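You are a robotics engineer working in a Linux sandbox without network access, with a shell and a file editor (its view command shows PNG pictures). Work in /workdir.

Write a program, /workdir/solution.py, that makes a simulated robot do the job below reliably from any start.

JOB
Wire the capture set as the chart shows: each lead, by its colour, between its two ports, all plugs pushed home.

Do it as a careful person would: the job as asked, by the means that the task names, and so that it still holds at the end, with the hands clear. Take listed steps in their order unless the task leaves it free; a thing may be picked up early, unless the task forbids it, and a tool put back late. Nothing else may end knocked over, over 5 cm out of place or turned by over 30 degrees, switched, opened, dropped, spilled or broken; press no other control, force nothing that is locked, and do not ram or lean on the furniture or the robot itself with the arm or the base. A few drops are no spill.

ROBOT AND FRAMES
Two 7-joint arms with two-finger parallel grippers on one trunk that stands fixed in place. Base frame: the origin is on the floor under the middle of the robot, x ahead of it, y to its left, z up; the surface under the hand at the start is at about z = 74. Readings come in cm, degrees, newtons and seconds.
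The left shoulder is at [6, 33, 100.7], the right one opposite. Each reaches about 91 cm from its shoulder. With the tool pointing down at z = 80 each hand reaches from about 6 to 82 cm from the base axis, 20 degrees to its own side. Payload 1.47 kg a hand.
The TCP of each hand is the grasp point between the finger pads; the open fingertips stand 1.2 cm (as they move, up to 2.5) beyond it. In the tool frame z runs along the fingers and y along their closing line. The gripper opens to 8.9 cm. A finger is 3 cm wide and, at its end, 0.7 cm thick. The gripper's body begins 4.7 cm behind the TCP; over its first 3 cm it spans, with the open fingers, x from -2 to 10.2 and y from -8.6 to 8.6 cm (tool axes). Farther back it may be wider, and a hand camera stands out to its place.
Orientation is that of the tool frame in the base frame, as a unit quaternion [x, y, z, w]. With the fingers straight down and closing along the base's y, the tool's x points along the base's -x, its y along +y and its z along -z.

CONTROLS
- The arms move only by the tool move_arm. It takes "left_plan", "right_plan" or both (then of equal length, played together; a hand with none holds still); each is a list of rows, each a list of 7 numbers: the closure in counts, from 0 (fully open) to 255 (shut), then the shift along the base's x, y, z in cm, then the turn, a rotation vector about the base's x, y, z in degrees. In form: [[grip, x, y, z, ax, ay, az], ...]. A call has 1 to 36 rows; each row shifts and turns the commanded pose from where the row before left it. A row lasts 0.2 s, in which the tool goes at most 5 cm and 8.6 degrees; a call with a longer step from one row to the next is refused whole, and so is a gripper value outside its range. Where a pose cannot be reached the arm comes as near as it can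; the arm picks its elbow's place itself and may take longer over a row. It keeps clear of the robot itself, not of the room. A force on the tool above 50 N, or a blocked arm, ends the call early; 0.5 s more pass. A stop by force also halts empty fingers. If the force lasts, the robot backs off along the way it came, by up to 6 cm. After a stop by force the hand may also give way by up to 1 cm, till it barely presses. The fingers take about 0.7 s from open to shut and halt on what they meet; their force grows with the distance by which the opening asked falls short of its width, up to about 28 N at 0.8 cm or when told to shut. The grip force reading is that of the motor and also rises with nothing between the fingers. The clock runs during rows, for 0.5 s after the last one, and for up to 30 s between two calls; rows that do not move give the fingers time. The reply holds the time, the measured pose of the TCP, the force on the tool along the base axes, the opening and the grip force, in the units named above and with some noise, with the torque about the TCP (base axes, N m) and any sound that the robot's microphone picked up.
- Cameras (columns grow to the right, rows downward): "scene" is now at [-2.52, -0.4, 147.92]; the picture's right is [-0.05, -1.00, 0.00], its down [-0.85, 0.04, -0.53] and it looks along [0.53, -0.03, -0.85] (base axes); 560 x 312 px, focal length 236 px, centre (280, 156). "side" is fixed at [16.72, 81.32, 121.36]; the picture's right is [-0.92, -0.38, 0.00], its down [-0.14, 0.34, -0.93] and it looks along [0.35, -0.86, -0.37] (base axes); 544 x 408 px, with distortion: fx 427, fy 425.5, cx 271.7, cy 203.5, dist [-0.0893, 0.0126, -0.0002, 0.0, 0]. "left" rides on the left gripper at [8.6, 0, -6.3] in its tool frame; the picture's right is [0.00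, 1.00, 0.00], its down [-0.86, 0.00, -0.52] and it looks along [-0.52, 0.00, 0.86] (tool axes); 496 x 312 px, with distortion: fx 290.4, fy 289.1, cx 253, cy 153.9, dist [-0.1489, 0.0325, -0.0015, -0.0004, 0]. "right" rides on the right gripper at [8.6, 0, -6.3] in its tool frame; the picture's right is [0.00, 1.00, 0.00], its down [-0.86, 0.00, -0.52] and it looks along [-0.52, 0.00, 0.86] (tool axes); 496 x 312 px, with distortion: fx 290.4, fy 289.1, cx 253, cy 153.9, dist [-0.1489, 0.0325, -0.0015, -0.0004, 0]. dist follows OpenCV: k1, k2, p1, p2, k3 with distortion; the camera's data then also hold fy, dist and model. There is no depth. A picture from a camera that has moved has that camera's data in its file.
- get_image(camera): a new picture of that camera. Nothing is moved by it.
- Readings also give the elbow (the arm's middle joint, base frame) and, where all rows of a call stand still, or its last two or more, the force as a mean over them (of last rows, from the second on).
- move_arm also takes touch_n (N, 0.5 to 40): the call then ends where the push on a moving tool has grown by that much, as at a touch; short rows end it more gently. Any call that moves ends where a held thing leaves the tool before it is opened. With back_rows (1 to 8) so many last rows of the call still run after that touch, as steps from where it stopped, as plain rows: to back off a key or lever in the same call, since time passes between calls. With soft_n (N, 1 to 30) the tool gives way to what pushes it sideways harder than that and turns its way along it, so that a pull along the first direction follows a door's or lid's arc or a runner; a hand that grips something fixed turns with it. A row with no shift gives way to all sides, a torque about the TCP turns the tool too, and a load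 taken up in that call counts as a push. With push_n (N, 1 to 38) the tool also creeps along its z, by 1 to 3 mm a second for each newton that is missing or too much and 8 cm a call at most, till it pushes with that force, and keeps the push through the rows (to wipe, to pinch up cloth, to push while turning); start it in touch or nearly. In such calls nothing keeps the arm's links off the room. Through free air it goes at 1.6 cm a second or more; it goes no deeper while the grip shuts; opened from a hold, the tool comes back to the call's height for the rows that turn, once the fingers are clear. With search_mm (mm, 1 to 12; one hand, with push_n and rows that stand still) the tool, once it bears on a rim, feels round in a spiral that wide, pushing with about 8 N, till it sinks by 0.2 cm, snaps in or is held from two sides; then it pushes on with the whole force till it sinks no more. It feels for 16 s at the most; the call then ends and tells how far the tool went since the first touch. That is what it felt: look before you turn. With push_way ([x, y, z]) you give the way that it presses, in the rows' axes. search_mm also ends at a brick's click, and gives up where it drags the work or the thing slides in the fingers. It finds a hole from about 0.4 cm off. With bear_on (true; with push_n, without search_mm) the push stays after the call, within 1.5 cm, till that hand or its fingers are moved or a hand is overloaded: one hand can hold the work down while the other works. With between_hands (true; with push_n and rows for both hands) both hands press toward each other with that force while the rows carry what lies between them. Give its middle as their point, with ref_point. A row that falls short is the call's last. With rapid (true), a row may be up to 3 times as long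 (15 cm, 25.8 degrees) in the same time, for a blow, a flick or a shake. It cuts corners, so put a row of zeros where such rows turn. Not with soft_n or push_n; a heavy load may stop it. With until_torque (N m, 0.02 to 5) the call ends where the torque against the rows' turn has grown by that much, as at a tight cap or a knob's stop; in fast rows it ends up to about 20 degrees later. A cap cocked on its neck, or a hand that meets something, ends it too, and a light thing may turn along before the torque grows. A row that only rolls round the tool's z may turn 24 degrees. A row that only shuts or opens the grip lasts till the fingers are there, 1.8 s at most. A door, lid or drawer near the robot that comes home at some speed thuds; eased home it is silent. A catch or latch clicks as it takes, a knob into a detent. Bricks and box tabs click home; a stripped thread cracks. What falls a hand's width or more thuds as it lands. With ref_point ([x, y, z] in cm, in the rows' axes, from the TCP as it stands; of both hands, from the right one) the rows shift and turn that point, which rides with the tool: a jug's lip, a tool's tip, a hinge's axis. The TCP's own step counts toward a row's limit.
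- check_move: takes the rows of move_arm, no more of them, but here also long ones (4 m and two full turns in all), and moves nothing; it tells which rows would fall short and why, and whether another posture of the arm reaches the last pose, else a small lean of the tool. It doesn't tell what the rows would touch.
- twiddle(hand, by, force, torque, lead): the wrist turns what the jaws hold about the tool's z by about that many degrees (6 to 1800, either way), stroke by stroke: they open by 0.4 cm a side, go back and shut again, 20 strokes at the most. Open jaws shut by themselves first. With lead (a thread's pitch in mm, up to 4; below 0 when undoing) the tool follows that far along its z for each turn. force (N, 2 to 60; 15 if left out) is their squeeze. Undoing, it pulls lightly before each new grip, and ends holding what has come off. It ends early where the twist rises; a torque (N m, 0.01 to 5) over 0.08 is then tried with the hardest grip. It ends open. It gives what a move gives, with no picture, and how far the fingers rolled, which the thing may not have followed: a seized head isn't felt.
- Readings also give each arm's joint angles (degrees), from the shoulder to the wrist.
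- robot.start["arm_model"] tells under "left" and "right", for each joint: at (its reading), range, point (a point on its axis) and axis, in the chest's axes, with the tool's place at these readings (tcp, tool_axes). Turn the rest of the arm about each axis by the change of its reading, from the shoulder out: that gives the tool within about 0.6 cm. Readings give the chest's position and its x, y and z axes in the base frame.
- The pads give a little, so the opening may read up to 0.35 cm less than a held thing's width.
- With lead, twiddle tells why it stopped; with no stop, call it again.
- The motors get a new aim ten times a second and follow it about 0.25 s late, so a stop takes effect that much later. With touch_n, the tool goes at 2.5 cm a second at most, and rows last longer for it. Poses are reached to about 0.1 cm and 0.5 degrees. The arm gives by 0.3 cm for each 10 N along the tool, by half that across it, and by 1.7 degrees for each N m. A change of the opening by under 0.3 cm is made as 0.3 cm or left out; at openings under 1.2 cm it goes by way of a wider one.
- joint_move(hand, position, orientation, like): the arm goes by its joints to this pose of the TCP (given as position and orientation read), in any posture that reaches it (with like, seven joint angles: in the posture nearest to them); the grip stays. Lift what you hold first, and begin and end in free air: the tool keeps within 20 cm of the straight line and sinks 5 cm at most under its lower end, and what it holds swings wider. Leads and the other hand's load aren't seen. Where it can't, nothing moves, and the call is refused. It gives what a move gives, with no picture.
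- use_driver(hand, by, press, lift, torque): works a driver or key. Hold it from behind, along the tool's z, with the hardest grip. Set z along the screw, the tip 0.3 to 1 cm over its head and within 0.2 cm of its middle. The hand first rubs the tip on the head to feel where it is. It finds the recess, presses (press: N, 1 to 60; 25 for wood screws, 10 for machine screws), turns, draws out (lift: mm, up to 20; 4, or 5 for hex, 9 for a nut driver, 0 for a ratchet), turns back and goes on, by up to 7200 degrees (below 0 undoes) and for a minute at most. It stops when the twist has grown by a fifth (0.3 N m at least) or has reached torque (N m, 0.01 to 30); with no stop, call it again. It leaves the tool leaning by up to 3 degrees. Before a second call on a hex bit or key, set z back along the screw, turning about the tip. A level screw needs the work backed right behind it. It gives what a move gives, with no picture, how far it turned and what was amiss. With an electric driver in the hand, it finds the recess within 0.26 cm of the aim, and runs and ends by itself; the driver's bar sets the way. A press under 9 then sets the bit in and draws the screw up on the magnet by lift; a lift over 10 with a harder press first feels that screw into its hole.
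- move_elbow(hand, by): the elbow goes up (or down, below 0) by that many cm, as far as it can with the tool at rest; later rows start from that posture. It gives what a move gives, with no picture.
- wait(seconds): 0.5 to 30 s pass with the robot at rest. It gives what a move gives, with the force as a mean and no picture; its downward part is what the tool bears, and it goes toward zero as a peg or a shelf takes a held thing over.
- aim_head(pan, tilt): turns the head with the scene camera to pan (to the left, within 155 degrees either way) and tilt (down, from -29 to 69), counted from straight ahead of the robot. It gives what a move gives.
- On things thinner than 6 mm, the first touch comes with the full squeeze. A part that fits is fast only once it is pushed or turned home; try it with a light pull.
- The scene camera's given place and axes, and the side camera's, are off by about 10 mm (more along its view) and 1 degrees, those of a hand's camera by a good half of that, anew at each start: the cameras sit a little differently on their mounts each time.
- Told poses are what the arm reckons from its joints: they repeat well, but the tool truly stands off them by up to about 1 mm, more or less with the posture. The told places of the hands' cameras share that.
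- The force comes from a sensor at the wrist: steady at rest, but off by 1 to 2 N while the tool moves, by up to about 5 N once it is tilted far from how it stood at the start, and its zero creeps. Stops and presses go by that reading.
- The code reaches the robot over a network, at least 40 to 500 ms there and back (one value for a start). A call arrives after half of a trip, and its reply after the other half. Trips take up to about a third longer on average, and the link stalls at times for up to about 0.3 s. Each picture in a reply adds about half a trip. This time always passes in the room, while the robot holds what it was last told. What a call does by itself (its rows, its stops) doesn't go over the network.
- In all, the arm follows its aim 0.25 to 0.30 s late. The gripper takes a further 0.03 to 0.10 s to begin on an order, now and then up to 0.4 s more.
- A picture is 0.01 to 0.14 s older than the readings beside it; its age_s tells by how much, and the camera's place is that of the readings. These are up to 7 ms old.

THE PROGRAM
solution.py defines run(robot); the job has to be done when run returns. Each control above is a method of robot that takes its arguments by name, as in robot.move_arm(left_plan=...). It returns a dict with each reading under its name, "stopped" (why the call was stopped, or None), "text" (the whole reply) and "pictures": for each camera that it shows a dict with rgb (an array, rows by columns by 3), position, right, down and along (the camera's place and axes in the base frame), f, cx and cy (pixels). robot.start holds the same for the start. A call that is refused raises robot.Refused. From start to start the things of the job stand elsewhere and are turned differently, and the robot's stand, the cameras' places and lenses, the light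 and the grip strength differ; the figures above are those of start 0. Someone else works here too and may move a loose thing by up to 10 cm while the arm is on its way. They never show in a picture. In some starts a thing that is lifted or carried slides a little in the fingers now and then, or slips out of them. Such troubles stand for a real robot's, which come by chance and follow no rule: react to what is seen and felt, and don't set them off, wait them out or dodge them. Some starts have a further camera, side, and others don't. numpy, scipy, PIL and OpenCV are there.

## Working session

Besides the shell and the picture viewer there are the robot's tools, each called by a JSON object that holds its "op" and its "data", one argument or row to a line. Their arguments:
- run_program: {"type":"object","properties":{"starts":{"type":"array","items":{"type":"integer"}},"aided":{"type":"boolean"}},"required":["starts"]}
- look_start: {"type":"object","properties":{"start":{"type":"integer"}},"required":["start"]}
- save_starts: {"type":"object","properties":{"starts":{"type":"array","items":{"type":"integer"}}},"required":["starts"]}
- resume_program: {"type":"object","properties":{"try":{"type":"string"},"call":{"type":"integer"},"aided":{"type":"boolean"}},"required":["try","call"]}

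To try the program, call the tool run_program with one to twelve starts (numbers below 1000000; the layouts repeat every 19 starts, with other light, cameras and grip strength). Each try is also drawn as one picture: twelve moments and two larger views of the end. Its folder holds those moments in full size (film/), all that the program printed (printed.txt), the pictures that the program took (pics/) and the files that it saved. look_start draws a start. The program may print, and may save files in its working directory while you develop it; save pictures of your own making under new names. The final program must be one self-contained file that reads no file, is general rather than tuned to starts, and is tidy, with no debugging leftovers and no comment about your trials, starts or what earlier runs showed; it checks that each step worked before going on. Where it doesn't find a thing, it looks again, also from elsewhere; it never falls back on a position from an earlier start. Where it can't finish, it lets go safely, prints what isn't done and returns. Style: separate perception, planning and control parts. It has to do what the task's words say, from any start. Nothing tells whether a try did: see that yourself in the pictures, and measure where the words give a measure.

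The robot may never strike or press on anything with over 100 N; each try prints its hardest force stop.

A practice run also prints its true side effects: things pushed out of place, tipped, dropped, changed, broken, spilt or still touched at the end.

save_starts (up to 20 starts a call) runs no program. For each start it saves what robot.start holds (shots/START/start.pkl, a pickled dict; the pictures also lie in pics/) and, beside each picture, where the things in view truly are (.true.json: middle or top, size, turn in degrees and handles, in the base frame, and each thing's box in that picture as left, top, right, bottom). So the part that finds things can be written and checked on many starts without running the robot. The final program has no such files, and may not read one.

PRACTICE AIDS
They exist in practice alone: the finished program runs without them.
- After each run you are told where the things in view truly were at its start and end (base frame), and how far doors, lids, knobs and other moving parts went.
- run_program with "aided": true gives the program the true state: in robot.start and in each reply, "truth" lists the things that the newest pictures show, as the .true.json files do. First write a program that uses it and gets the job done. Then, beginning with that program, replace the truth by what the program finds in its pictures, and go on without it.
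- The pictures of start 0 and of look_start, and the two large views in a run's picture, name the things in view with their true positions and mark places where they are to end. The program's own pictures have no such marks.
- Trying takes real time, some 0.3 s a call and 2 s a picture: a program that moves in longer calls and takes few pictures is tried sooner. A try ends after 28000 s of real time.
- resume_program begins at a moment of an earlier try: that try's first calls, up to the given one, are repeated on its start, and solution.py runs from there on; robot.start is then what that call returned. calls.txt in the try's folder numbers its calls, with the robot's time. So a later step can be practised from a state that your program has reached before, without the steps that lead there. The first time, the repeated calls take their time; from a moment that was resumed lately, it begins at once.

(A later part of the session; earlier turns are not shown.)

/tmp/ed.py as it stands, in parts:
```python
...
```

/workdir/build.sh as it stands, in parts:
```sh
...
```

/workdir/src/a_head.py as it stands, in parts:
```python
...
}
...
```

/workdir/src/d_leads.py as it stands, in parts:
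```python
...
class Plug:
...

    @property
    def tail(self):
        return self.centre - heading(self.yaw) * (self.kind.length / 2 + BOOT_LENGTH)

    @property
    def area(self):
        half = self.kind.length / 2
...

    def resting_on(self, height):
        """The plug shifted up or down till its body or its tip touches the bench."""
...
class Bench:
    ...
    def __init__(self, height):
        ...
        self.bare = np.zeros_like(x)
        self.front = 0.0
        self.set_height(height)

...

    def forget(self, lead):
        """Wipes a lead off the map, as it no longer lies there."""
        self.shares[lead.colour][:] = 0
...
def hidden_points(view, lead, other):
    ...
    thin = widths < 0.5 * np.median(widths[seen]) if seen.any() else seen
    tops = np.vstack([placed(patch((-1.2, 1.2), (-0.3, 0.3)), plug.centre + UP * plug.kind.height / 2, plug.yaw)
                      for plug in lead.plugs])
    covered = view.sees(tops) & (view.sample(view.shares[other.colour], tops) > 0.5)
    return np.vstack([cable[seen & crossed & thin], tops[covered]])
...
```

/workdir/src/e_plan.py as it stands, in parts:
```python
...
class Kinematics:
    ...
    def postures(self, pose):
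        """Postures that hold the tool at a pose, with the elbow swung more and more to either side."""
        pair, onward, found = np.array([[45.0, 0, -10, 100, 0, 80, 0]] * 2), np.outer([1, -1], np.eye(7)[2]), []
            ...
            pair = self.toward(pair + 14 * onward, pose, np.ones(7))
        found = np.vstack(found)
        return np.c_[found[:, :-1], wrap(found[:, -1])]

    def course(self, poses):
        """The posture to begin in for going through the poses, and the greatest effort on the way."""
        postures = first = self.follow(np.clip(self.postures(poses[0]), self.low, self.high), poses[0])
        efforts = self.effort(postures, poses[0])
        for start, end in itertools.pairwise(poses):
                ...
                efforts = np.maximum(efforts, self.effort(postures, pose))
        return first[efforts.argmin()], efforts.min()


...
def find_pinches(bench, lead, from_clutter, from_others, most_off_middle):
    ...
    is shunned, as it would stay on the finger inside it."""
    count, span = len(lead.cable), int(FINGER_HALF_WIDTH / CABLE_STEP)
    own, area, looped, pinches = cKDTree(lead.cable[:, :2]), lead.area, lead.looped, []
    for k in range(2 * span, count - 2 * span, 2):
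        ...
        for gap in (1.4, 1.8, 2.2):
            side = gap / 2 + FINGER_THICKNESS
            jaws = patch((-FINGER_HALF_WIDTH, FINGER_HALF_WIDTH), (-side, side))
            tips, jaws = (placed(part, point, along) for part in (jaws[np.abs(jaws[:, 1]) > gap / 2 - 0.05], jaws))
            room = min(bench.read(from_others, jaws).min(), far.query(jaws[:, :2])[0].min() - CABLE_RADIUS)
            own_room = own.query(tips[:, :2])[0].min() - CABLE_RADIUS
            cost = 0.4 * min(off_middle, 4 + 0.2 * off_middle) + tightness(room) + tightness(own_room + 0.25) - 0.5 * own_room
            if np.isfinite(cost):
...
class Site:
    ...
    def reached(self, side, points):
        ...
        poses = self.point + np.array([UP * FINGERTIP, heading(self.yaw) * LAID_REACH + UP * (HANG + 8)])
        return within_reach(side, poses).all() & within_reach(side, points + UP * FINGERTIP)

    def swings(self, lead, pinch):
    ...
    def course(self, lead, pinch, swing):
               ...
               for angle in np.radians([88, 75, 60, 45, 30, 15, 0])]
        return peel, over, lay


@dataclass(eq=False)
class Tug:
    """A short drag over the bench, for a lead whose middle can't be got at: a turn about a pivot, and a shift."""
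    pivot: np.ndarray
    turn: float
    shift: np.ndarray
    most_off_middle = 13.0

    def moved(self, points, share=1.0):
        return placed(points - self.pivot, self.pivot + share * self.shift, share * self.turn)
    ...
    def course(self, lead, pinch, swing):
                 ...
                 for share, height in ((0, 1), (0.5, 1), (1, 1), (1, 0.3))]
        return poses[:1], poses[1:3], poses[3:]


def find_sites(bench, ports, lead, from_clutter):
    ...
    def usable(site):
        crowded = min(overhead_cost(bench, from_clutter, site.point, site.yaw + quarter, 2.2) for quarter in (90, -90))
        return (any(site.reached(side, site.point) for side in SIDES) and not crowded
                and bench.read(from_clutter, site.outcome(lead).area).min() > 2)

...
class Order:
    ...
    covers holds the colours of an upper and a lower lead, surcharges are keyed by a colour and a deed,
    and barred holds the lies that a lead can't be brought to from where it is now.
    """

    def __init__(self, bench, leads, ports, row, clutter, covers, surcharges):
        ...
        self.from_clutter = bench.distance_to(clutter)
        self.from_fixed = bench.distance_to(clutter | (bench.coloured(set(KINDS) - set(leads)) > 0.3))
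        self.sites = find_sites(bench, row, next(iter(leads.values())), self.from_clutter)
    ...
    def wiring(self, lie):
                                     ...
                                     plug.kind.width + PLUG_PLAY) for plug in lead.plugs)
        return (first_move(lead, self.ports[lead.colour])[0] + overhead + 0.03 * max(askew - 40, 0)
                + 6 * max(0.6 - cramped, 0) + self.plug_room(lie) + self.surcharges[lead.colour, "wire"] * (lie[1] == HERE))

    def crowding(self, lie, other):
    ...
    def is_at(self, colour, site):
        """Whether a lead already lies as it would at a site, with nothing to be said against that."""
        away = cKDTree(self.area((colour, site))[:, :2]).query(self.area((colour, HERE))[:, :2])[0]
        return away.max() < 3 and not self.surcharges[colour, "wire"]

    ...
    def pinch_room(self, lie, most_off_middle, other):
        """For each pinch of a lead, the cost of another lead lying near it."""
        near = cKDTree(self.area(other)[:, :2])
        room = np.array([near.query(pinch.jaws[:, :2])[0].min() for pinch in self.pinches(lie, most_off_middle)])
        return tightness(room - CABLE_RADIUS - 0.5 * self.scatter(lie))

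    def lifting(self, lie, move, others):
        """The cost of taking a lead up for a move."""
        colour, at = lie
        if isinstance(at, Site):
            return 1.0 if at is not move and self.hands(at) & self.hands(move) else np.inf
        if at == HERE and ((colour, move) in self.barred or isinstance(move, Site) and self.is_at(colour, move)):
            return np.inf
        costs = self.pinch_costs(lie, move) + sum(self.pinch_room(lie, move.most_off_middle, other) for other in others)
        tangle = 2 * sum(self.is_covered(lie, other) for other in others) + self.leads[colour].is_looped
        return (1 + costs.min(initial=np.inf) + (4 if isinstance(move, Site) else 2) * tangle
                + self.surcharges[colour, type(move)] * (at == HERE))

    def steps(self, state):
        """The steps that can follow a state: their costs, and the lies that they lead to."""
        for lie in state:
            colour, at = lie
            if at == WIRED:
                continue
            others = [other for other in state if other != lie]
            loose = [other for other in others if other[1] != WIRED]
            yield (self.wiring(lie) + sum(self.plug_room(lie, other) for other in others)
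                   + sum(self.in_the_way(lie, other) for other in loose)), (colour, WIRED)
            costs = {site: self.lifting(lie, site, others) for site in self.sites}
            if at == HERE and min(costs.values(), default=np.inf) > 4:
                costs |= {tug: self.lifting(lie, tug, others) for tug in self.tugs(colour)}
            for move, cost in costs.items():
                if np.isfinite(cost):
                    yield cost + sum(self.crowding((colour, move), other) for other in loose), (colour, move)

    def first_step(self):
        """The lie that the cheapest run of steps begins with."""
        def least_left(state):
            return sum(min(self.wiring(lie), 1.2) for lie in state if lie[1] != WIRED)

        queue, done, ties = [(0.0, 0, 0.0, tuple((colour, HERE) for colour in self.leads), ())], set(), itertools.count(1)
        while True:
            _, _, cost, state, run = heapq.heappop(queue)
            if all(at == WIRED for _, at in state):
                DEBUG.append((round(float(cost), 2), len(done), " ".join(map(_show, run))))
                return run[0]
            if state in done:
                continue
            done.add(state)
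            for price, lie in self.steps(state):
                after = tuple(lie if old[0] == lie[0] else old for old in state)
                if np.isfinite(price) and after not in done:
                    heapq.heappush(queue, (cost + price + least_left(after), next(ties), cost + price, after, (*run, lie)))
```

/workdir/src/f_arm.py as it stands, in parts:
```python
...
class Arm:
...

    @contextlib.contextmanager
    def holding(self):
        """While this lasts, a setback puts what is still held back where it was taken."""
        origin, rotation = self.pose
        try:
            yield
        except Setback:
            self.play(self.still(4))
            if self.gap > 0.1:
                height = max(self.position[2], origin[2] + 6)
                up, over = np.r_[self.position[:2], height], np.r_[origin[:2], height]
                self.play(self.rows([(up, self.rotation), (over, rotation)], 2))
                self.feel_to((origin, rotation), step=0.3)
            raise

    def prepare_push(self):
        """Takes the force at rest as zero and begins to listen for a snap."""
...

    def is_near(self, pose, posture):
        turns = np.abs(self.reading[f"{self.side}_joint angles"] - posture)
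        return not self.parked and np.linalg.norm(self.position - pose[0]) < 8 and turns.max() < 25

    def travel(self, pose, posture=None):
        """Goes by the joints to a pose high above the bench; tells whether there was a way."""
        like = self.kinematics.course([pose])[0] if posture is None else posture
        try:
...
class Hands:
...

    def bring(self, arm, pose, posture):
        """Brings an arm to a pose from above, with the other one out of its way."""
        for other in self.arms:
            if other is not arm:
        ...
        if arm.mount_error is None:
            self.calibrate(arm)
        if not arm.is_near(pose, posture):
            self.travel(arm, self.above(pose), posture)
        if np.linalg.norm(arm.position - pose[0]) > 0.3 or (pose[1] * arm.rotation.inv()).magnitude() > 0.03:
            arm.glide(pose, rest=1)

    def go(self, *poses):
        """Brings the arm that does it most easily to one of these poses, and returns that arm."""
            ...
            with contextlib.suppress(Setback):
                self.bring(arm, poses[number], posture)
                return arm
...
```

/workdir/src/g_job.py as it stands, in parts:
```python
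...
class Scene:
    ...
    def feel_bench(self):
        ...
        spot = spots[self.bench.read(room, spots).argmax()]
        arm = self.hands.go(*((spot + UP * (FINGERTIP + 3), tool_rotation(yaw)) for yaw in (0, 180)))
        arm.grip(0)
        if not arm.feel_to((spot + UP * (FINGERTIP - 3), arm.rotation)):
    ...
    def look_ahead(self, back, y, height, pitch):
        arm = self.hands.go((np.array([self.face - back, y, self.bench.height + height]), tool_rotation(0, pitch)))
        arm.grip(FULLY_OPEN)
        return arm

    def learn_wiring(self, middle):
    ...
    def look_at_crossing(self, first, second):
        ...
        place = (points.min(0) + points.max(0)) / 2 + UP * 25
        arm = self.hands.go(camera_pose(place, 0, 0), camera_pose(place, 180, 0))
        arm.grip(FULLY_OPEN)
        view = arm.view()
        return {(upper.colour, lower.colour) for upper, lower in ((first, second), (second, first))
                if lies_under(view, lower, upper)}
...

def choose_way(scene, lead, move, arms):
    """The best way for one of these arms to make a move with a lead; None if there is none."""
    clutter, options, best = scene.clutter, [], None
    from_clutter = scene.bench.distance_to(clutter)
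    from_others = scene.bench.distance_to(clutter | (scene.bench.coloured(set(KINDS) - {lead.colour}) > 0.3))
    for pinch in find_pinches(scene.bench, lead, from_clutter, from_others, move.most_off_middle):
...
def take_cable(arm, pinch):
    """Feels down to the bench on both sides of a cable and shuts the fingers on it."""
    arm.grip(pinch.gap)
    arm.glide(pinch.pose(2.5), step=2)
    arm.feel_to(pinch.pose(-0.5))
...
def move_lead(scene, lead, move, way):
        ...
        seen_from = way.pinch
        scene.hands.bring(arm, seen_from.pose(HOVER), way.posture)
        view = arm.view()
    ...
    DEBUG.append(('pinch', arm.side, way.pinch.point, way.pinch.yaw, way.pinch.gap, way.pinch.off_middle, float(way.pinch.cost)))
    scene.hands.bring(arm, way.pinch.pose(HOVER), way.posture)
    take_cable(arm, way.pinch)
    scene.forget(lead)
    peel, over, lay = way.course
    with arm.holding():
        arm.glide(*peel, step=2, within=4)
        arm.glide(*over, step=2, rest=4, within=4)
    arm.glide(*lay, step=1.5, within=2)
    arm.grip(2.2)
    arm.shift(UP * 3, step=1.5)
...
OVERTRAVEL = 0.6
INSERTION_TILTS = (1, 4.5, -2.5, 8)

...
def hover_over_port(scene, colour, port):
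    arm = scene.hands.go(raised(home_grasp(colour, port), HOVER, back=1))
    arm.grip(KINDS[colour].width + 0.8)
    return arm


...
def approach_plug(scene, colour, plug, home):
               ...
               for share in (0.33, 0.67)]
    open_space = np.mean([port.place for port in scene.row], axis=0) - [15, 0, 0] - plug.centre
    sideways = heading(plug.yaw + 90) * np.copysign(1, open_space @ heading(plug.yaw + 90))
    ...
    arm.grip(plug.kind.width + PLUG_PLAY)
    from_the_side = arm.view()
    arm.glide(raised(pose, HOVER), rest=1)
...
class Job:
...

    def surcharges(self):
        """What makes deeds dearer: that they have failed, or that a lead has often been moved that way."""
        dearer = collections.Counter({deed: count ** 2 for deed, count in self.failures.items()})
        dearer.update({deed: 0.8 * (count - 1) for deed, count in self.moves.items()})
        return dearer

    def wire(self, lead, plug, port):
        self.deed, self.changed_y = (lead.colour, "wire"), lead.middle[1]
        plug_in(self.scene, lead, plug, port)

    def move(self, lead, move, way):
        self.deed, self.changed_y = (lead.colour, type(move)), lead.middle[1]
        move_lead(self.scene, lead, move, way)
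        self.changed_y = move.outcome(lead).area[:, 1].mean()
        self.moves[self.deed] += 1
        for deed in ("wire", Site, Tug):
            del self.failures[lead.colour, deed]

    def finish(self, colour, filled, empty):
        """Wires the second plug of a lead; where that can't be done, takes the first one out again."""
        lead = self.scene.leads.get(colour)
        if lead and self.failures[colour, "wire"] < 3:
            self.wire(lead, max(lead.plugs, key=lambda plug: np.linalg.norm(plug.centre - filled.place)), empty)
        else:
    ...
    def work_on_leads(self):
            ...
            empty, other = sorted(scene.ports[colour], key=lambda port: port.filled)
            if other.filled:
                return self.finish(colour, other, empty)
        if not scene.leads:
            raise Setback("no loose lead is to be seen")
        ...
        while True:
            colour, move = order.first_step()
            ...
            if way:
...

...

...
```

```bash
cd /workdir && cp -r src src_026 && cat > /tmp/e4.py <<'E'
exec(open('/tmp/ed.py').read())
# --- postures
sub('e_plan.py','''        """Postures that hold the tool at a pose, with the elbow swung more and more to either side."""''','''        """Postures that hold the tool at a pose, with the elbow swung from far on one side to far on the other."""''')
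sub('e_plan.py','''        found = np.vstack(found)
''','''        found = np.array([pair[0] for pair in found[:0:-1]] + [pair[1] for pair in found])
''')
sub('e_plan.py','''        """The posture to begin in for going through the poses, and the greatest effort on the way."""
''','''        """The posture to begin in for going through the poses, and the greatest effort on the way.
        A posture counts as hard where one that differs a little from it would fail."""
''')
sub('e_plan.py','''        return first[efforts.argmin()], efforts.min()
''','''        efforts = np.maximum(efforts, np.minimum(0.7 * ndimage.maximum_filter1d(efforts, 3), 80))
        return first[efforts.argmin()], efforts.min()
''')
between('f_arm.py','    def is_near(self','    def travel(self, pose, posture=None):','''    def is_near(self, pose, posture):
        """Whether a short glide brings the arm to a pose, and about into a posture."""
        postures = np.array([self.reading[f"{self.side}_joint angles"], posture])
        own, wished = self.kinematics.follow(self.kinematics.follow(postures, pose), pose)
        return not self.parked and np.linalg.norm(self.position - pose[0]) < 8 and np.abs(own - wished).max() < 7

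''')
between('f_arm.py','    @contextlib.contextmanager\n    def holding','    def prepare_push','''    @contextlib.contextmanager
    def holding(self, way_back):
        """While this lasts, a setback puts what is still held back where it was taken, by way of these poses."""
        origin = self.pose
        try:
            yield
        except Setback:
            self.play(self.still(4))
            if self.gap > 0.1:
                up = np.r_[self.position[:2], max(self.position[2], way_back[0][0][2])], self.rotation
                if not self.play(self.rows([up, *way_back], 1.5)):
                    self.feel_to(origin, step=0.3)
            raise

''')
sub('f_arm.py','''    def bring(self, arm, pose, posture):
        """Brings an arm to a pose from above, with the other one out of its way."""
''','''    def bring(self, arm, pose, posture, gap=None):
        """Brings an arm to a pose from above, with the other one out of its way and the fingers at a gap."""
''')
sub('f_arm.py','''            self.calibrate(arm)
        if not arm.is_near''','''            self.calibrate(arm)
        if gap:
            arm.grip(gap)
        if not arm.is_near''')
sub('f_arm.py','''    def go(self, *poses):''','''    def go(self, *poses, gap=None):''')
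sub('f_arm.py','self.bring(arm, poses[number], posture)','self.bring(arm, poses[number], posture, gap)')
sub('g_job.py','''        arm = self.hands.go(*((spot + UP * (FINGERTIP + 3), tool_rotation(yaw)) for yaw in (0, 180)))
''','''        arm = self.hands.go(*((spot + UP * (FINGERTIP + 3), tool_rotation(yaw)) for yaw in (0, 180)), gap=1.5)
''')
sub('g_job.py','''        arm = self.hands.go((np.array([self.face - back, y, self.bench.height + height]), tool_rotation(0, pitch)))
        arm.grip(FULLY_OPEN)
        return arm
''','''        pose = np.array([self.face - back, y, self.bench.height + height]), tool_rotation(0, pitch)
        return self.hands.go(pose, gap=FULLY_OPEN)
''')
sub('g_job.py','''        arm = self.hands.go(camera_pose(place, 0, 0), camera_pose(place, 180, 0))
        arm.grip(FULLY_OPEN)
        view = arm.view()
''','''        view = self.hands.go(camera_pose(place, 0, 0), camera_pose(place, 180, 0), gap=FULLY_OPEN).view()
''')
sub('g_job.py','''    arm = scene.hands.go(raised(home_grasp(colour, port), HOVER, back=1))
    arm.grip(KINDS[colour].width + 0.8)
    return arm
''','''    return scene.hands.go(raised(home_grasp(colour, port), HOVER, back=1), gap=KINDS[colour].width + 0.8)
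''')
# --- bench
sub('d_leads.py','''        self.front = 0.0
''','''        self.shunned = np.zeros(x.shape, bool)
        self.front = 0.0
''')
sub('d_leads.py','''    def forget(self, lead):
        """Wipes''','''    def room_among(self, clutter, colours):
        """The distance to clutter, to leads of these colours, and to spots where a grasp has failed."""
        return self.distance_to(clutter | self.shunned | (self.coloured(colours) > 0.3))

    def shun(self, point):
        self.shunned |= self.distance_from(point[None]) < self.STEP

    def forget(self, lead):
        """Wipes''')
# --- moves
sub('e_plan.py','''        return within_reach(side, poses).all() & within_reach(side, points + UP * FINGERTIP)
''','''        lifted = np.array([points + UP * FINGERTIP, points + [6, 0, HANG + 8]])
        return within_reach(side, poses).all() & within_reach(side, lifted).all(0)
''')
sub('e_plan.py','''        return peel, over, lay


@dataclass(eq=False)
class Tug''','''        return peel, over, lay

    @staticmethod
    def way_back(lead, pinch):
        """The tool's poses for laying a lifted lead down again where it was."""
        to_plugs = np.mean([plug.centre for plug in lead.plugs], axis=0) - pinch.point
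        _, over, lay = Site(pinch.point, bearing(to_plugs)).course(lead, pinch, 0)
        return over[-1:] + lay[:-1]


@dataclass(eq=False)
class Tug''')
sub('e_plan.py','''        return poses[:1], poses[1:3], poses[3:]
''','''        return poses[:1], poses[1:3], poses[2:]

    @staticmethod
    def way_back(lead, pinch):
        return [pinch.pose(1)]
''')
sub('e_plan.py','''        return (any(site.reached(side, site.point) for side in SIDES) and not crowded
''','''        return (any(site.reached(side, site.point - [[0, 0, 0], [1.5, 0, 0]]).all() for side in SIDES) and not crowded
''')
sub('e_plan.py','''    and barred holds the lies that a lead can't be brought to from where it is now.
''','''    and barred holds the steps that the arms can't make, each a lie and a move.
''')
sub('e_plan.py','bench.distance_to(clutter | (bench.coloured(set(KINDS) - set(leads)) > 0.3))','bench.room_among(clutter, set(KINDS) - set(leads))')
sub('e_plan.py','''        return (first_move(lead, self.ports[lead.colour])[0] + overhead + 0.03 * max(askew - 40, 0)
                + 6 * max(0.6 - cramped, 0) + self.plug_room(lie) + self.surcharges[lead.colour, "wire"] * (lie[1] == HERE))
''','''        cost = (first_move(lead, self.ports[lead.colour])[0] + overhead + 0.03 * max(askew - 40, 0)
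                + 6 * max(0.6 - cramped, 0) + self.plug_room(lie))
        if lie[1] == HERE:
            under_cable = min(self.bench.read(self.from_fixed, plug.top).min() for plug in lead.plugs) < 0.1
            cost += 5 * under_cable + self.surcharges[lead.colour, "wire"]
        return cost
''')
sub('d_leads.py','''    def resting_on(self''','''    @property
    def top(self):
        """Points along the middle of the body's upper side."""
        return placed(patch((-1.2, 1.2), (-0.3, 0.3)), self.centre + UP * self.kind.height / 2, self.yaw)

    def resting_on(self''')
sub('d_leads.py','''    tops = np.vstack([placed(patch((-1.2, 1.2), (-0.3, 0.3)), plug.centre + UP * plug.kind.height / 2, plug.yaw)
                      for plug in lead.plugs])
''','''    tops = np.vstack([plug.top for plug in lead.plugs])
''')
sub('e_plan.py','''        """Whether a lead already lies as it would at a site, with nothing to be said against that."""''','''        """Whether a lead already lies as it would at a site, and about as well."""''')
sub('e_plan.py','''away.max() < 3 and not self.surcharges[colour, "wire"]''','''away.max() < 3 and self.wiring((colour, HERE)) < self.wiring((colour, site)) + 1.5''')
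between('e_plan.py','    def lifting(self','    def steps(self','''    def lifting(self, lie, move, others):
        """The cost of taking a lead up for a move."""
        colour, at = lie
        cost = 1 + self.surcharges[colour, "move"]
        if isinstance(at, Site):
            return cost if at is not move and self.hands(at) & self.hands(move) else np.inf
        if (lie, move) in self.barred or at == HERE and isinstance(move, Site) and self.is_at(colour, move):
            return np.inf
        pinching = self.pinch_costs(lie, move) + sum(self.pinch_room(lie, move.most_off_middle, other) for other in others)
        tangle = 2 * sum(self.is_covered(lie, other) for other in others) + self.leads[colour].is_looped
        return (cost + pinching.min(initial=np.inf) + (4 if isinstance(move, Site) else 2) * tangle
                + self.surcharges[colour, type(move)] * (at == HERE))

    def bar(self, lie, move):
        """Rules a step out, together with those that go to about the same place."""
        self.barred |= {(lie, move)} | {(lie, site) for site in self.sites if isinstance(move, Site)
                                        and site.yaw == move.yaw and np.linalg.norm(site.point - move.point) < 5}

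''')
between('e_plan.py','    def steps(self',None,'''    def steps(self, state):
        """The steps that can follow a state, each a lie and a move or WIRED, with their costs."""
        for lie in state:
            colour, at = lie
            if at == WIRED:
                continue
            others = [other for other in state if other != lie]
            loose = [other for other in others if other[1] != WIRED]
            yield lie, WIRED, (self.wiring(lie) + sum(self.plug_room(lie, other) for other in others)
                               + sum(self.in_the_way(lie, other) for other in loose))
            costs = {site: self.lifting(lie, site, others) for site in self.sites}
            if at == HERE and min(costs.values(), default=np.inf) > 4 + self.surcharges[colour, "move"]:
                costs |= {tug: self.lifting(lie, tug, others) for tug in self.tugs(colour)}
            for move, cost in costs.items():
                if np.isfinite(cost):
                    yield lie, move, cost + sum(self.crowding((colour, move), other) for other in loose)

    def best(self):
        """The cheapest run of steps."""
        def least_left(state):
            return sum(min(self.wiring(lie), 1.2) for lie in state if lie[1] != WIRED)

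        queue, done, ties = [(0.0, 0, 0.0, tuple((colour, HERE) for colour in self.leads), ())], set(), itertools.count(1)
        while True:
            _, _, cost, state, run = heapq.heappop(queue)
            if all(at == WIRED for _, at in state):
                DEBUG.append((round(float(cost), 2), len(done), " ".join(_show((lie[0], move)) for lie, move in run)))
                return run
            if state in done:
                continue
            done.add(state)
            for lie, move, price in self.steps(state):
                after = tuple((lie[0], move) if old == lie else old for old in state)
                if np.isfinite(price) and after not in done:
                    total = cost + price
                    heapq.heappush(queue, (total + least_left(after), next(ties), total, after, (*run, (lie, move))))


''')
# --- job
sub('g_job.py','''def choose_way(scene, lead, move, arms):
    """The best way for one of these arms to make a move with a lead; None if there is none."""
''','''def choose_way(scene, lead, move, arms, gone=()):
    """The best way for one of these arms to make a move with a lead, once the leads of some colours are
    gone; None if there is none."""
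''')
sub('g_job.py','scene.bench.distance_to(clutter | (scene.bench.coloured(set(KINDS) - {lead.colour}) > 0.3))','scene.bench.room_among(clutter, set(KINDS) - {lead.colour, *gone})')
sub('g_job.py','scene.hands.bring(arm, seen_from.pose(HOVER), way.posture)','scene.hands.bring(arm, seen_from.pose(HOVER), way.posture, FULLY_OPEN)')
sub('g_job.py','''    scene.hands.bring(arm, way.pinch.pose(HOVER), way.posture)
''','''    scene.hands.bring(arm, way.pinch.pose(HOVER), way.posture, way.pinch.gap)
''')
sub('g_job.py','''    arm.grip(pinch.gap)
    arm.glide(pinch.pose(2.5)''','''    arm.glide(pinch.pose(2.5)''')
sub('g_job.py','''    with arm.holding():
        arm.glide(*peel''','''    with arm.holding(move.way_back(lead, way.pinch)):
        arm.glide(*peel''')
sub('g_job.py','''    arm.glide(*lay, step=1.5, within=2)
''','''    arm.glide(*lay[:-1], step=1.5, within=2)
    arm.feel_to(lay[-1], step=0.4, force=6)
''')
sub('g_job.py','INSERTION_TILTS = (1, 4.5, -2.5, 8)','INSERTION_TILTS = (0.5, -3, 4, -6.5, 7.5)')
sub('g_job.py','''    with arm.holding():
        arm.glide(raised(arm.pose, 1''','''    with arm.holding([raised(arm.pose, 7), raised(arm.pose, 2)]):
        arm.glide(raised(arm.pose, 1''')
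between('g_job.py','    open_space = np.mean','    from_the_side = arm.view()','''    from_clutter = scene.bench.distance_to(scene.clutter)
    looks = {aside: raised((pose[0] + aside * heading(plug.yaw + 90), pose[1]), HOVER + 2) for aside in (13, -13, 9, -9, 0)}
    room = {aside: scene.bench.read(from_clutter, look[0][None])[0] for aside, look in looks.items()}
    for aside in sorted(looks, key=lambda aside: -abs(aside) - 0.1 * room[aside]):
        ways = scene.hands.ways([[looks[aside], pose, *between, home]]) if room[aside] > 6.5 or not aside else []
        if ways:
            break
    else:
        raise Setback(f"no hand reaches both the {colour} plug and its port")
    arm, _, posture = ways[0]
    scene.hands.bring(arm, looks[aside], posture, plug.kind.width + PLUG_PLAY)
''')
between('g_job.py','    def surcharges(self):','    def wire(self','''    def surcharges(self):
        """What makes deeds dearer: that they have failed, or that a lead has been moved often."""
        dearer = collections.Counter({deed: count ** 2 for deed, count in self.failures.items()})
        dearer.update({(colour, "move"): 0.5 * (count - 1) for colour, count in self.moves.items()})
        return dearer

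    def plan(self):
        """The lead to go on with, where it is to go and, for a move, the way to make it: the first step
        of the cheapest order that the arms can carry out."""
        scene = self.scene
        order = Order(scene.bench, scene.leads, scene.ports, scene.row, scene.clutter, scene.covers(), self.surcharges())
        while True:
            run = order.best()
            ways = {(lie, move): choose_way(scene, order.shape(lie), move, scene.hands.arms, scene.leads if k else ())
                    for k, (lie, move) in enumerate(run) if move != WIRED and not isinstance(lie[1], Site)}
            if all(ways.values()):
                return order.shape(run[0][0]), run[0][1], ways.get(run[0])
            for step in ways:
                if not ways[step]:
                    DEBUG.append(('barred', _show((step[0][0], step[1]))))
                    order.bar(*step)

''')
sub('g_job.py','''        move_lead(self.scene, lead, move, way)
''','''        try:
            move_lead(self.scene, lead, move, way)
        except Setback:
            self.scene.bench.shun(way.pinch.point)
            raise
''')
sub('g_job.py','self.moves[self.deed] += 1','self.moves[lead.colour] += 1')
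between('g_job.py','            if other.filled:\n                return','    def step(self):','''            if other.filled:
                self.finish(colour, other, empty)
                return
        if not scene.leads:
            raise Setback("no loose lead is to be seen")
        lead, move, way = self.plan()
        if move == WIRED:
            self.wire(lead, *first_move(lead, scene.ports[lead.colour])[1:])
        else:
            self.move(lead, move, way)

''')
sub('g_job.py','''        del self.failures[self.deed]

    def work(''','''        del self.failures[self.deed]
        self.scene.bench.shunned[:] = False

    def work(''')
E
python3 /tmp/e4.py; cat > /tmp/t1.py <<'E'
exec(open('/workdir/exp/scenes.py').read())
for run in sys.argv[1:] or LAY:
    j=job_of(run); sc=j.scene; sc.bench.front=sc.face-BENCH_DEPTH; t1=time.time(); DEBUG.clear()
    sc.look_at_crossing=lambda *a:set()
    l,m,w=j.plan()
    print('L%d'%(int(run.split('t')[-1])%19),*DEBUG[-1],'%.1fs'%(time.time()-t1),w and (w.arm.side,w.pinch.off_middle,round(float(w.cost),2)),[d[1] for d in DEBUG if d[0]=='barred'],flush=True)
E
python3 /tmp/t1.py
```

```text
L0 19.03 5534 o@32,-22,-90 y@27,1,0 Y G o@27,17,0 O b@27,17,0 B 8.8s ('right', 2.25, 1.03) []
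L2 13.56 1847 y@27,-53,90 b~-30,0 b@22,9,0 B G o@22,3,0 O y@22,-7,0 Y 19.8s ('right', 0.25, 0.63) []
L4 16.78 9968 b@22,-8,0 g@27,-17,-90 o@22,12,0 Y O b@22,12,0 B g@22,2,0 G 18.5s ('right', 0.25, 0.07) []
L5 11.94 5921 o@27,-17,-90 g@22,2,0 b@22,18,0 G y~30,4 y@22,2,0 B o@22,18,0 O y@22,8,0 Y 14.8s ('right', 0.25, 1.26) []
L7 14.41 5886 b@36,-17,-90 g@32,-8,0 y@32,14,0 o@32,26,0 y@32,10,0 O Y b@32,12,0 B g@32,2,0 G 27.8s ('right', 0.25, 1.06) ['g@36,-17,-90', 'g@36,-34,90', 'g@36,-43,90']
L10 11.15 1708 g@22,-11,0 b~-16,4 y@28,-49,90 O b@22,7,0 G B y@22,-7,0 Y 18.5s ('left', 1.5, 3.02) []
L11 10.85 2080 y@37,-36,-90 b@32,5,0 G B o@32,-1,0 O y@32,-11,0 Y 10.9s ('right', 0.75, 0.73) []
L12 16.24 2082 b~30,0 o@28,-48,90 g@22,1,0 G Y o@22,17,0 O b@22,17,0 B 19.3s ('right', 9.0, 2.05) []
L14 18.16 1239 o~-30,0 o@30,-20,-90 b@26,-53,90 y@22,-6,0 Y G o@22,16,0 O b@22,12,0 B 10.4s ('right', 10.25, 2.05) []
L15 6.05 352 y@32,-15,-90 o@27,17,0 O b@27,17,0 G B y@27,3,0 Y 5.4s ('right', 0.25, 0.73) []
L16 8.36 1390 y@27,-3,0 g@32,-22,-90 o@27,15,0 O b@27,13,0 B Y g@27,-7,0 G 9.3s ('left', 1.25, 0.64) []
L18 17.17 3931 o~30,0 y~-30,0 y@37,-17,-90 b@32,24,0 g@32,-8,0 b@32,20,0 B o@32,14,0 G O y@32,4,0 Y 27.6s ('left', 7.25, 1.88) []
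L1 8.28 1357 g@32,-47,90 o@27,14,0 y@27,0,0 O b@27,18,0 B Y g@27,-2,0 G 7.3s ('right', 0.0, 0.4) []
L8 14.38 1323 b@28,-48,90 y@22,-18,0 O Y g@22,-12,0 b@22,8,0 G B 11.1s ('right', 0.0, 0.61) []
```

```bash
cd /workdir && python3 - <<'E'
exec(open('/tmp/ed.py').read())
sub('e_plan.py','site.reached(side, site.point - [[0, 0, 0], [1.5, 0, 0]]).all()','site.reached(side, site.point)')
E
python3 /tmp/t1.py 024_start24 024_start31 020_start8 024_start33; python3 - <<'E'
import cProfile,pstats
exec(open('/workdir/exp/scenes.py').read())
j=job_of('024_start23'); sc=j.scene; sc.bench.front=sc.face-BENCH_DEPTH; sc.look_at_crossing=lambda *a:set()
cProfile.run('j.plan()','/tmp/p.out'); pstats.Stats('/tmp/p.out').sort_stats('cumtime').print_stats(18)
E
```

```text
L5 11.94 7627 o@27,-17,-90 g@22,2,0 b@22,18,0 G y~30,4 y@22,2,0 B o@22,18,0 O y@22,8,0 Y 15.2s ('right', 0.25, 1.26) []
L12 11.93 1944 g@30,-22,-90 y@27,-48,90 b~30,0 o@22,19,0 O b@22,7,0 B y@22,-1,0 Y g@22,-3,0 G 13.5s ('right', 2.25, 1.55) []
L8 10.12 1146 b@26,-52,90 o@30,-24,-90 y@22,-10,0 Y g@22,-12,0 o@22,10,0 O b@22,8,0 G B 7.0s ('right', 0.0, 0.65) []
L14 17.8 1786 o~-30,0 o@30,-23,-90 b@26,-53,90 y@22,-6,0 Y G o@22,16,0 O b@22,12,0 B 11.7s ('right', 10.25, 2.05) []
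Sat Dec 26 02:04:04 2026    /tmp/p.out

         19479818 function calls (19479703 primitive calls) in 25.904 seconds

   Ordered by: cumulative time
   List reduced from 376 to 18 due to restriction <18>

   ncalls  tottime  percall  cumtime  percall filename:lineno(function)
        1    0.000    0.000   25.904   25.904 {built-in method builtins.exec}
        1    0.000    0.000   25.904   25.904 <string>:1(<module>)
        1    0.065    0.065   25.904   25.904 /workdir/src/g_job.py:383(plan)
        1    1.691    1.691   23.530   23.530 /workdir/src/e_plan.py:500(best)
   572299    1.284    0.000   20.435    0.000 /workdir/src/e_plan.py:483(steps)
1116073/1115966    1.461    0.000   16.430    0.000 {built-in method builtins.sum}
   677286    1.612    0.000   13.553    0.000 /workdir/src/e_plan.py:465(lifting)
   815616    0.275    0.000    9.134    0.000 /workdir/src/e_plan.py:473(<genexpr>)
      979    7.642    0.008    8.859    0.009 /workdir/src/e_plan.py:459(pinch_room)
  1911734    0.858    0.000    2.171    0.000 /workdir/src/e_plan.py:498(<genexpr>)
        3    0.002    0.001    2.109    0.703 /workdir/src/g_job.py:133(choose_way)
    15418    1.232    0.000    1.932    0.000 /workdir/src/e_plan.py:343(distance)
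   147956    0.093    0.000    1.733    0.000 /workdir/src/e_plan.py:491(<genexpr>)
     3696    0.031    0.000    1.671    0.000 /workdir/src/e_plan.py:405(plug_room)
    15436    0.076    0.000    1.487    0.000 /workdir/src/a_head.py:87(patch)
       24    0.010    0.000    1.474    0.061 /workdir/src/e_plan.py:96(course)
     5797    0.025    0.000    1.312    0.000 /workdir/src/e_plan.py:432(crowding)
   588077    1.237    0.000    1.237    0.000 {method 'reduce' of 'numpy.ufunc' objects}
```

```bash
cd /workdir && python3 - <<'E'
exec(open('/tmp/ed.py').read())
sub('e_plan.py','''            side = gap / 2 + FINGER_THICKNESS
            jaws = patch((-FINGER_HALF_WIDTH, FINGER_HALF_WIDTH), (-side, side))
            tips, jaws = (placed(part, point, along) for part in (jaws[np.abs(jaws[:, 1]) > gap / 2 - 0.05], jaws))
            room = min(bench.read(from_others, jaws).min(), far.query(jaws[:, :2])[0].min() - CABLE_RADIUS)
            own_room = own.query(tips[:, :2])[0].min() - CABLE_RADIUS
''','''            jaws = placed(square * [FINGER_HALF_WIDTH, gap / 2 + FINGER_THICKNESS, 0], point, along)
            pads = placed(square[np.abs(square[:, 1]) == 1] * [FINGER_HALF_WIDTH, gap / 2, 0], point, along)
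            room = min(bench.read(from_others, jaws).min(), far.query(jaws[:, :2])[0].min() - CABLE_RADIUS)
            own_room = own.query(pads[:, :2])[0].min() - CABLE_RADIUS
''')
sub('e_plan.py','''    count, span = len(lead.cable), int(FINGER_HALF_WIDTH / CABLE_STEP)
''','''    count, span, square = len(lead.cable), int(FINGER_HALF_WIDTH / CABLE_STEP), patch((-1, 1), (-1, 1))
''')
sub('e_plan.py','''        near = cKDTree(self.area(other)[:, :2])
        room = np.array([near.query(pinch.jaws[:, :2])[0].min() for pinch in self.pinches(lie, most_off_middle)])
        return tightness(room - CABLE_RADIUS - 0.5 * self.scatter(lie))
''','''        jaws = np.array([pinch.jaws[:, :2] for pinch in self.pinches(lie, most_off_middle)])
        if not len(jaws) or distance(self.area(lie), self.area(other)) > 5:
            return 0.0
        room = cKDTree(self.area(other)[:, :2]).query(jaws, distance_upper_bound=2)[0].min(1)
        return tightness(room - CABLE_RADIUS - 0.5 * self.scatter(lie))
''')
E
python3 /tmp/t1.py 024_start23 024_start24 024_start31 020_start8 024_start33 024_start37; ./build.sh; cat > /tmp/tr.py <<'E'
import sys,re,glob
# stereo estimate vs outcome for orange
E
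python3 exp/picks.py 026_start40 026_start45 026_start50 026_start51 026_start41| grep -E "orange|green" | cut -c1-60; grep -h stereo runs/026_start{40,45,50}/notes.txt | wc -l
```

```text
L4 16.83 10292 g@27,-17,-90 o@22,12,0 b@22,-8,0 Y O b@22,12,0 B g@22,2,0 G 11.1s ('right', 0.25, 1.44) []
L5 12.27 7945 o@27,-17,-90 g@22,2,0 b@22,18,0 G y~30,4 y@22,2,0 B o@22,18,0 O y@22,8,0 Y 10.0s ('right', 0.25, 1.28) []
L12 12.0 1944 g@30,-22,-90 y@27,-48,90 b~30,0 o@22,19,0 O b@22,7,0 B y@22,-1,0 Y g@22,-3,0 G 7.0s ('right', 2.75, 1.63) []
L8 10.23 1146 b@26,-52,90 o@30,-24,-90 y@22,-10,0 Y g@22,-12,0 o@22,10,0 O b@22,8,0 G B 5.8s ('right', 0.0, 0.67) []
L14 17.85 1785 o~-30,0 o@30,-23,-90 b@26,-53,90 y@22,-6,0 Y G o@22,16,0 O b@22,12,0 B 7.4s ('right', 10.25, 2.1) []
L18 17.47 4603 o~30,0 y~-30,0 y@37,-17,-90 b@32,24,0 g@32,-8,0 b@32,20,0 B o@32,14,0 G O y@32,4,0 Y 16.1s ('left', 7.25, 1.93) []
2076 solution.py
169 orange r z 74.5 yaw -90.0 tilt 90 | n 20 last ['-0.11', 
220 orange r z 74.5 yaw -136.0 tilt 90 | n 5 last ['-0.28', 
668 green r z 74.6 yaw -94.0 tilt 90 | n 7 last ['-0.13', '7
698 green r z 74.6 yaw -121.0 tilt 90 | n 7 last ['-0.12', '
153 green l z 74.6 yaw -68.0 tilt 90 | n 7 last ['0.02', '79
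185 green l z 74.6 yaw -57.0 tilt 90 | n 7 last ['0.08', '79
293 orange l z 74.5 yaw -91.0 tilt 90 | n 5 last ['-0.07', '
321 orange l z 74.5 yaw -130.0 tilt 90 | n 21 last ['-0.02',
357 orange l z 74.6 yaw -92.0 tilt 89 | n 20 last ['0.12', '
410 orange l z 74.5 yaw -123.0 tilt 90 | n 6 last ['0.04', '
632 green r z 74.6 yaw -102.0 tilt 89 | n 34 last ['-0.78', 
706 green r z 74.6 yaw -105.0 tilt 89 | n 8 last ['0.11', '7
737 green r z 74.6 yaw -153.0 tilt 90 | n 8 last ['0.08', '7
153 green r z 74.6 yaw -89.0 tilt 90 | n 7 last ['0.06', '79
185 green l z 74.6 yaw -50.0 tilt 90 | n 8 last ['0.09', '79
353 orange r z 74.6 yaw -96.0 tilt 89 | n 7 last ['0.04', '7
383 orange r z 74.5 yaw -130.0 tilt 90 | n 6 last ['-0.02', 
121 orange l z 74.5 yaw -89.0 tilt 90 | n 6 last ['0.04', '7
154 orange r z 74.5 yaw -140.0 tilt 90 | n 6 last ['-0.03', 
338 green r z 74.6 yaw -101.0 tilt 88 | n 7 last ['0.04', '7
368 green r z 74.6 yaw -127.0 tilt 90 | n 8 last ['0.13', '7
25
```

```bash
cd /workdir && ls && wc -l src/*.py solution.py && cat build.sh && cat exp/shim.py
```

```text
build.sh
exp
mont.py
pics
runs
shots
solution.py
src
src_014
src_024
src_026
start0
t1.py
tab.py
v
   102 src/a_head.py
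   161 src/b_camera.py
   122 src/c_ports.py
   371 src/d_leads.py
   521 src/e_plan.py
   243 src/f_arm.py
   485 src/g_job.py
  2076 solution.py
  4081 total
#!/bin/sh
cd /workdir; cat src/[a-y]_*.py > solution.py
[ "$1" = final ] || cat exp/shim.py $1 >> solution.py
python3 -c "import ast;ast.parse(open('solution.py').read())"; wc -l solution.py


# ---------------------------------------------------------------- development shim
import sys as _sys, pickle, traceback, time as _time
np.set_printoptions(precision=2, suppress=True, linewidth=200)
MOST_STEPS = 40
MOST_SETBACKS_IN_A_ROW = 6
class _Log(list):
    def append(self, x):
        if _REC: note(' '.join(('%.2f' % v if isinstance(v, float) else str(v)) for v in x))
_REC = None
DEBUG = _Log()
def _show(l):
    c, a = l
    return c[0].upper() if a == WIRED else (c[0] + '@%d,%d,%d' % (*a.point[:2].round(), a.yaw) if isinstance(a, Site) else c[0] + '~%d,%d' % (a.turn, a.shift[0]))
def note(text):
    _REC.notes.append('%4d %6.1f %s' % (len(_REC.calls), _REC.clock, text)); open('notes.txt', 'a').write(_REC.notes[-1] + '\n')
class Recorder:
    def __init__(s, robot):
        s.robot = robot; s.start = robot.start; s.Refused = robot.Refused; s.calls = []; s.notes = []; s.clock = 0; s.truth = None; s.npic = 0
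    def __getattr__(s, name):
        def call(**kw):
            try: r = getattr(s.robot, name)(**kw)
            except s.Refused as e:
                s.calls.append((name, kw, str(e))); note('REFUSED %s %s' % (name, e)); raise
            s.calls.append((name, kw, r)); s.clock = r.get('clock', s.clock)
            if r.get('stopped') and not ({'touch_n', 'push_n'} & set(kw)): note('STOP %s' % r['stopped'])
            if r.get('heard') and 'push_n' not in kw: note('HEARD %s' % r['heard'])
            if name == 'get_image':
                s.truth = r.get('truth'); cv2.imwrite('p%04d.jpg' % len(s.calls), r['pictures'][kw['camera']]['rgb'][..., ::-1])
            return r
        return call
def _truth(colour):
    return [(np.round(np.array(t['centre']) - heading(t['yaw'] + 90) * KINDS[colour].tip / 2, 2).tolist(), wrap(t['yaw'] + 90), t['tilt']) for t in _REC.truth or [] if t['name'] == colour + ' plug']
def _wrap(cls, name, before=None, after=None):
    f = getattr(cls, name)
    def g(self, *a, **k):
        if before: before(self, *a)
        r = f(self, *a, **k)
        if after: after(self, r, *a)
        return r
    setattr(cls, name, g)
def _wrapf(name, before=None, after=None):
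    f = globals()[name]
    def g(*a, **k):
        if before: before(*a)
        r = f(*a, **k)
        if after: after(r, *a)
        return r
    globals()[name] = g
_wrap(Scene, 'get_bearings', after=lambda j, r: note('face %.2f table %.2f z %.2f y %s' % (j.face, j.bench.height, j.row[0].place[2], np.array([p.place[1] for p in j.row]))))
_wrapf('move_lead', before=lambda j, l, m, w: note('== MOVE %s' % _show((l.colour, m))))
_wrapf('unplug', before=lambda j, c, p: note('== UNPLUG %s %.1f' % (c, p.place[1])))
_wrapf('plug_in', before=lambda j, l, p, port: note('== PLUG %s %s %s -> %.1f' % (l.colour, p.centre[:2], p.yaw, port.place[1])))
_wrapf('inspect', before=lambda j: note('== INSPECT'))
_wrapf('standing_out', after=lambda r, v, c, p: note('truth %s' % _truth(c)) if _REC.truth else None)
_wrap(Scene, 'survey', after=lambda j, r, *a: note('survey ' + ' '.join('%s:%s' % (c[0], [np.r_[p.centre[:2], p.yaw].round().astype(int).tolist() for p in l.plugs]) for c, l in j.leads.items())))
_print = print
def print(*a):
    _print(*a)
    if _REC: note('!! ' + ' '.join(map(str, a)))
    if _REC and _sys.exception() and not isinstance(_sys.exception(), Setback): note(traceback.format_exc()); raise _sys.exception()
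_run = run
def run(robot):
    global _REC
    _REC = Recorder(robot)
    try: _run(_REC)
    except Exception:
        note(traceback.format_exc()); _print(traceback.format_exc()[-600:])
    finally:
        pickle.dump((robot.start, _REC.calls), open('record.pkl', 'wb')); _print('end', _REC.clock, len(_REC.calls))
```

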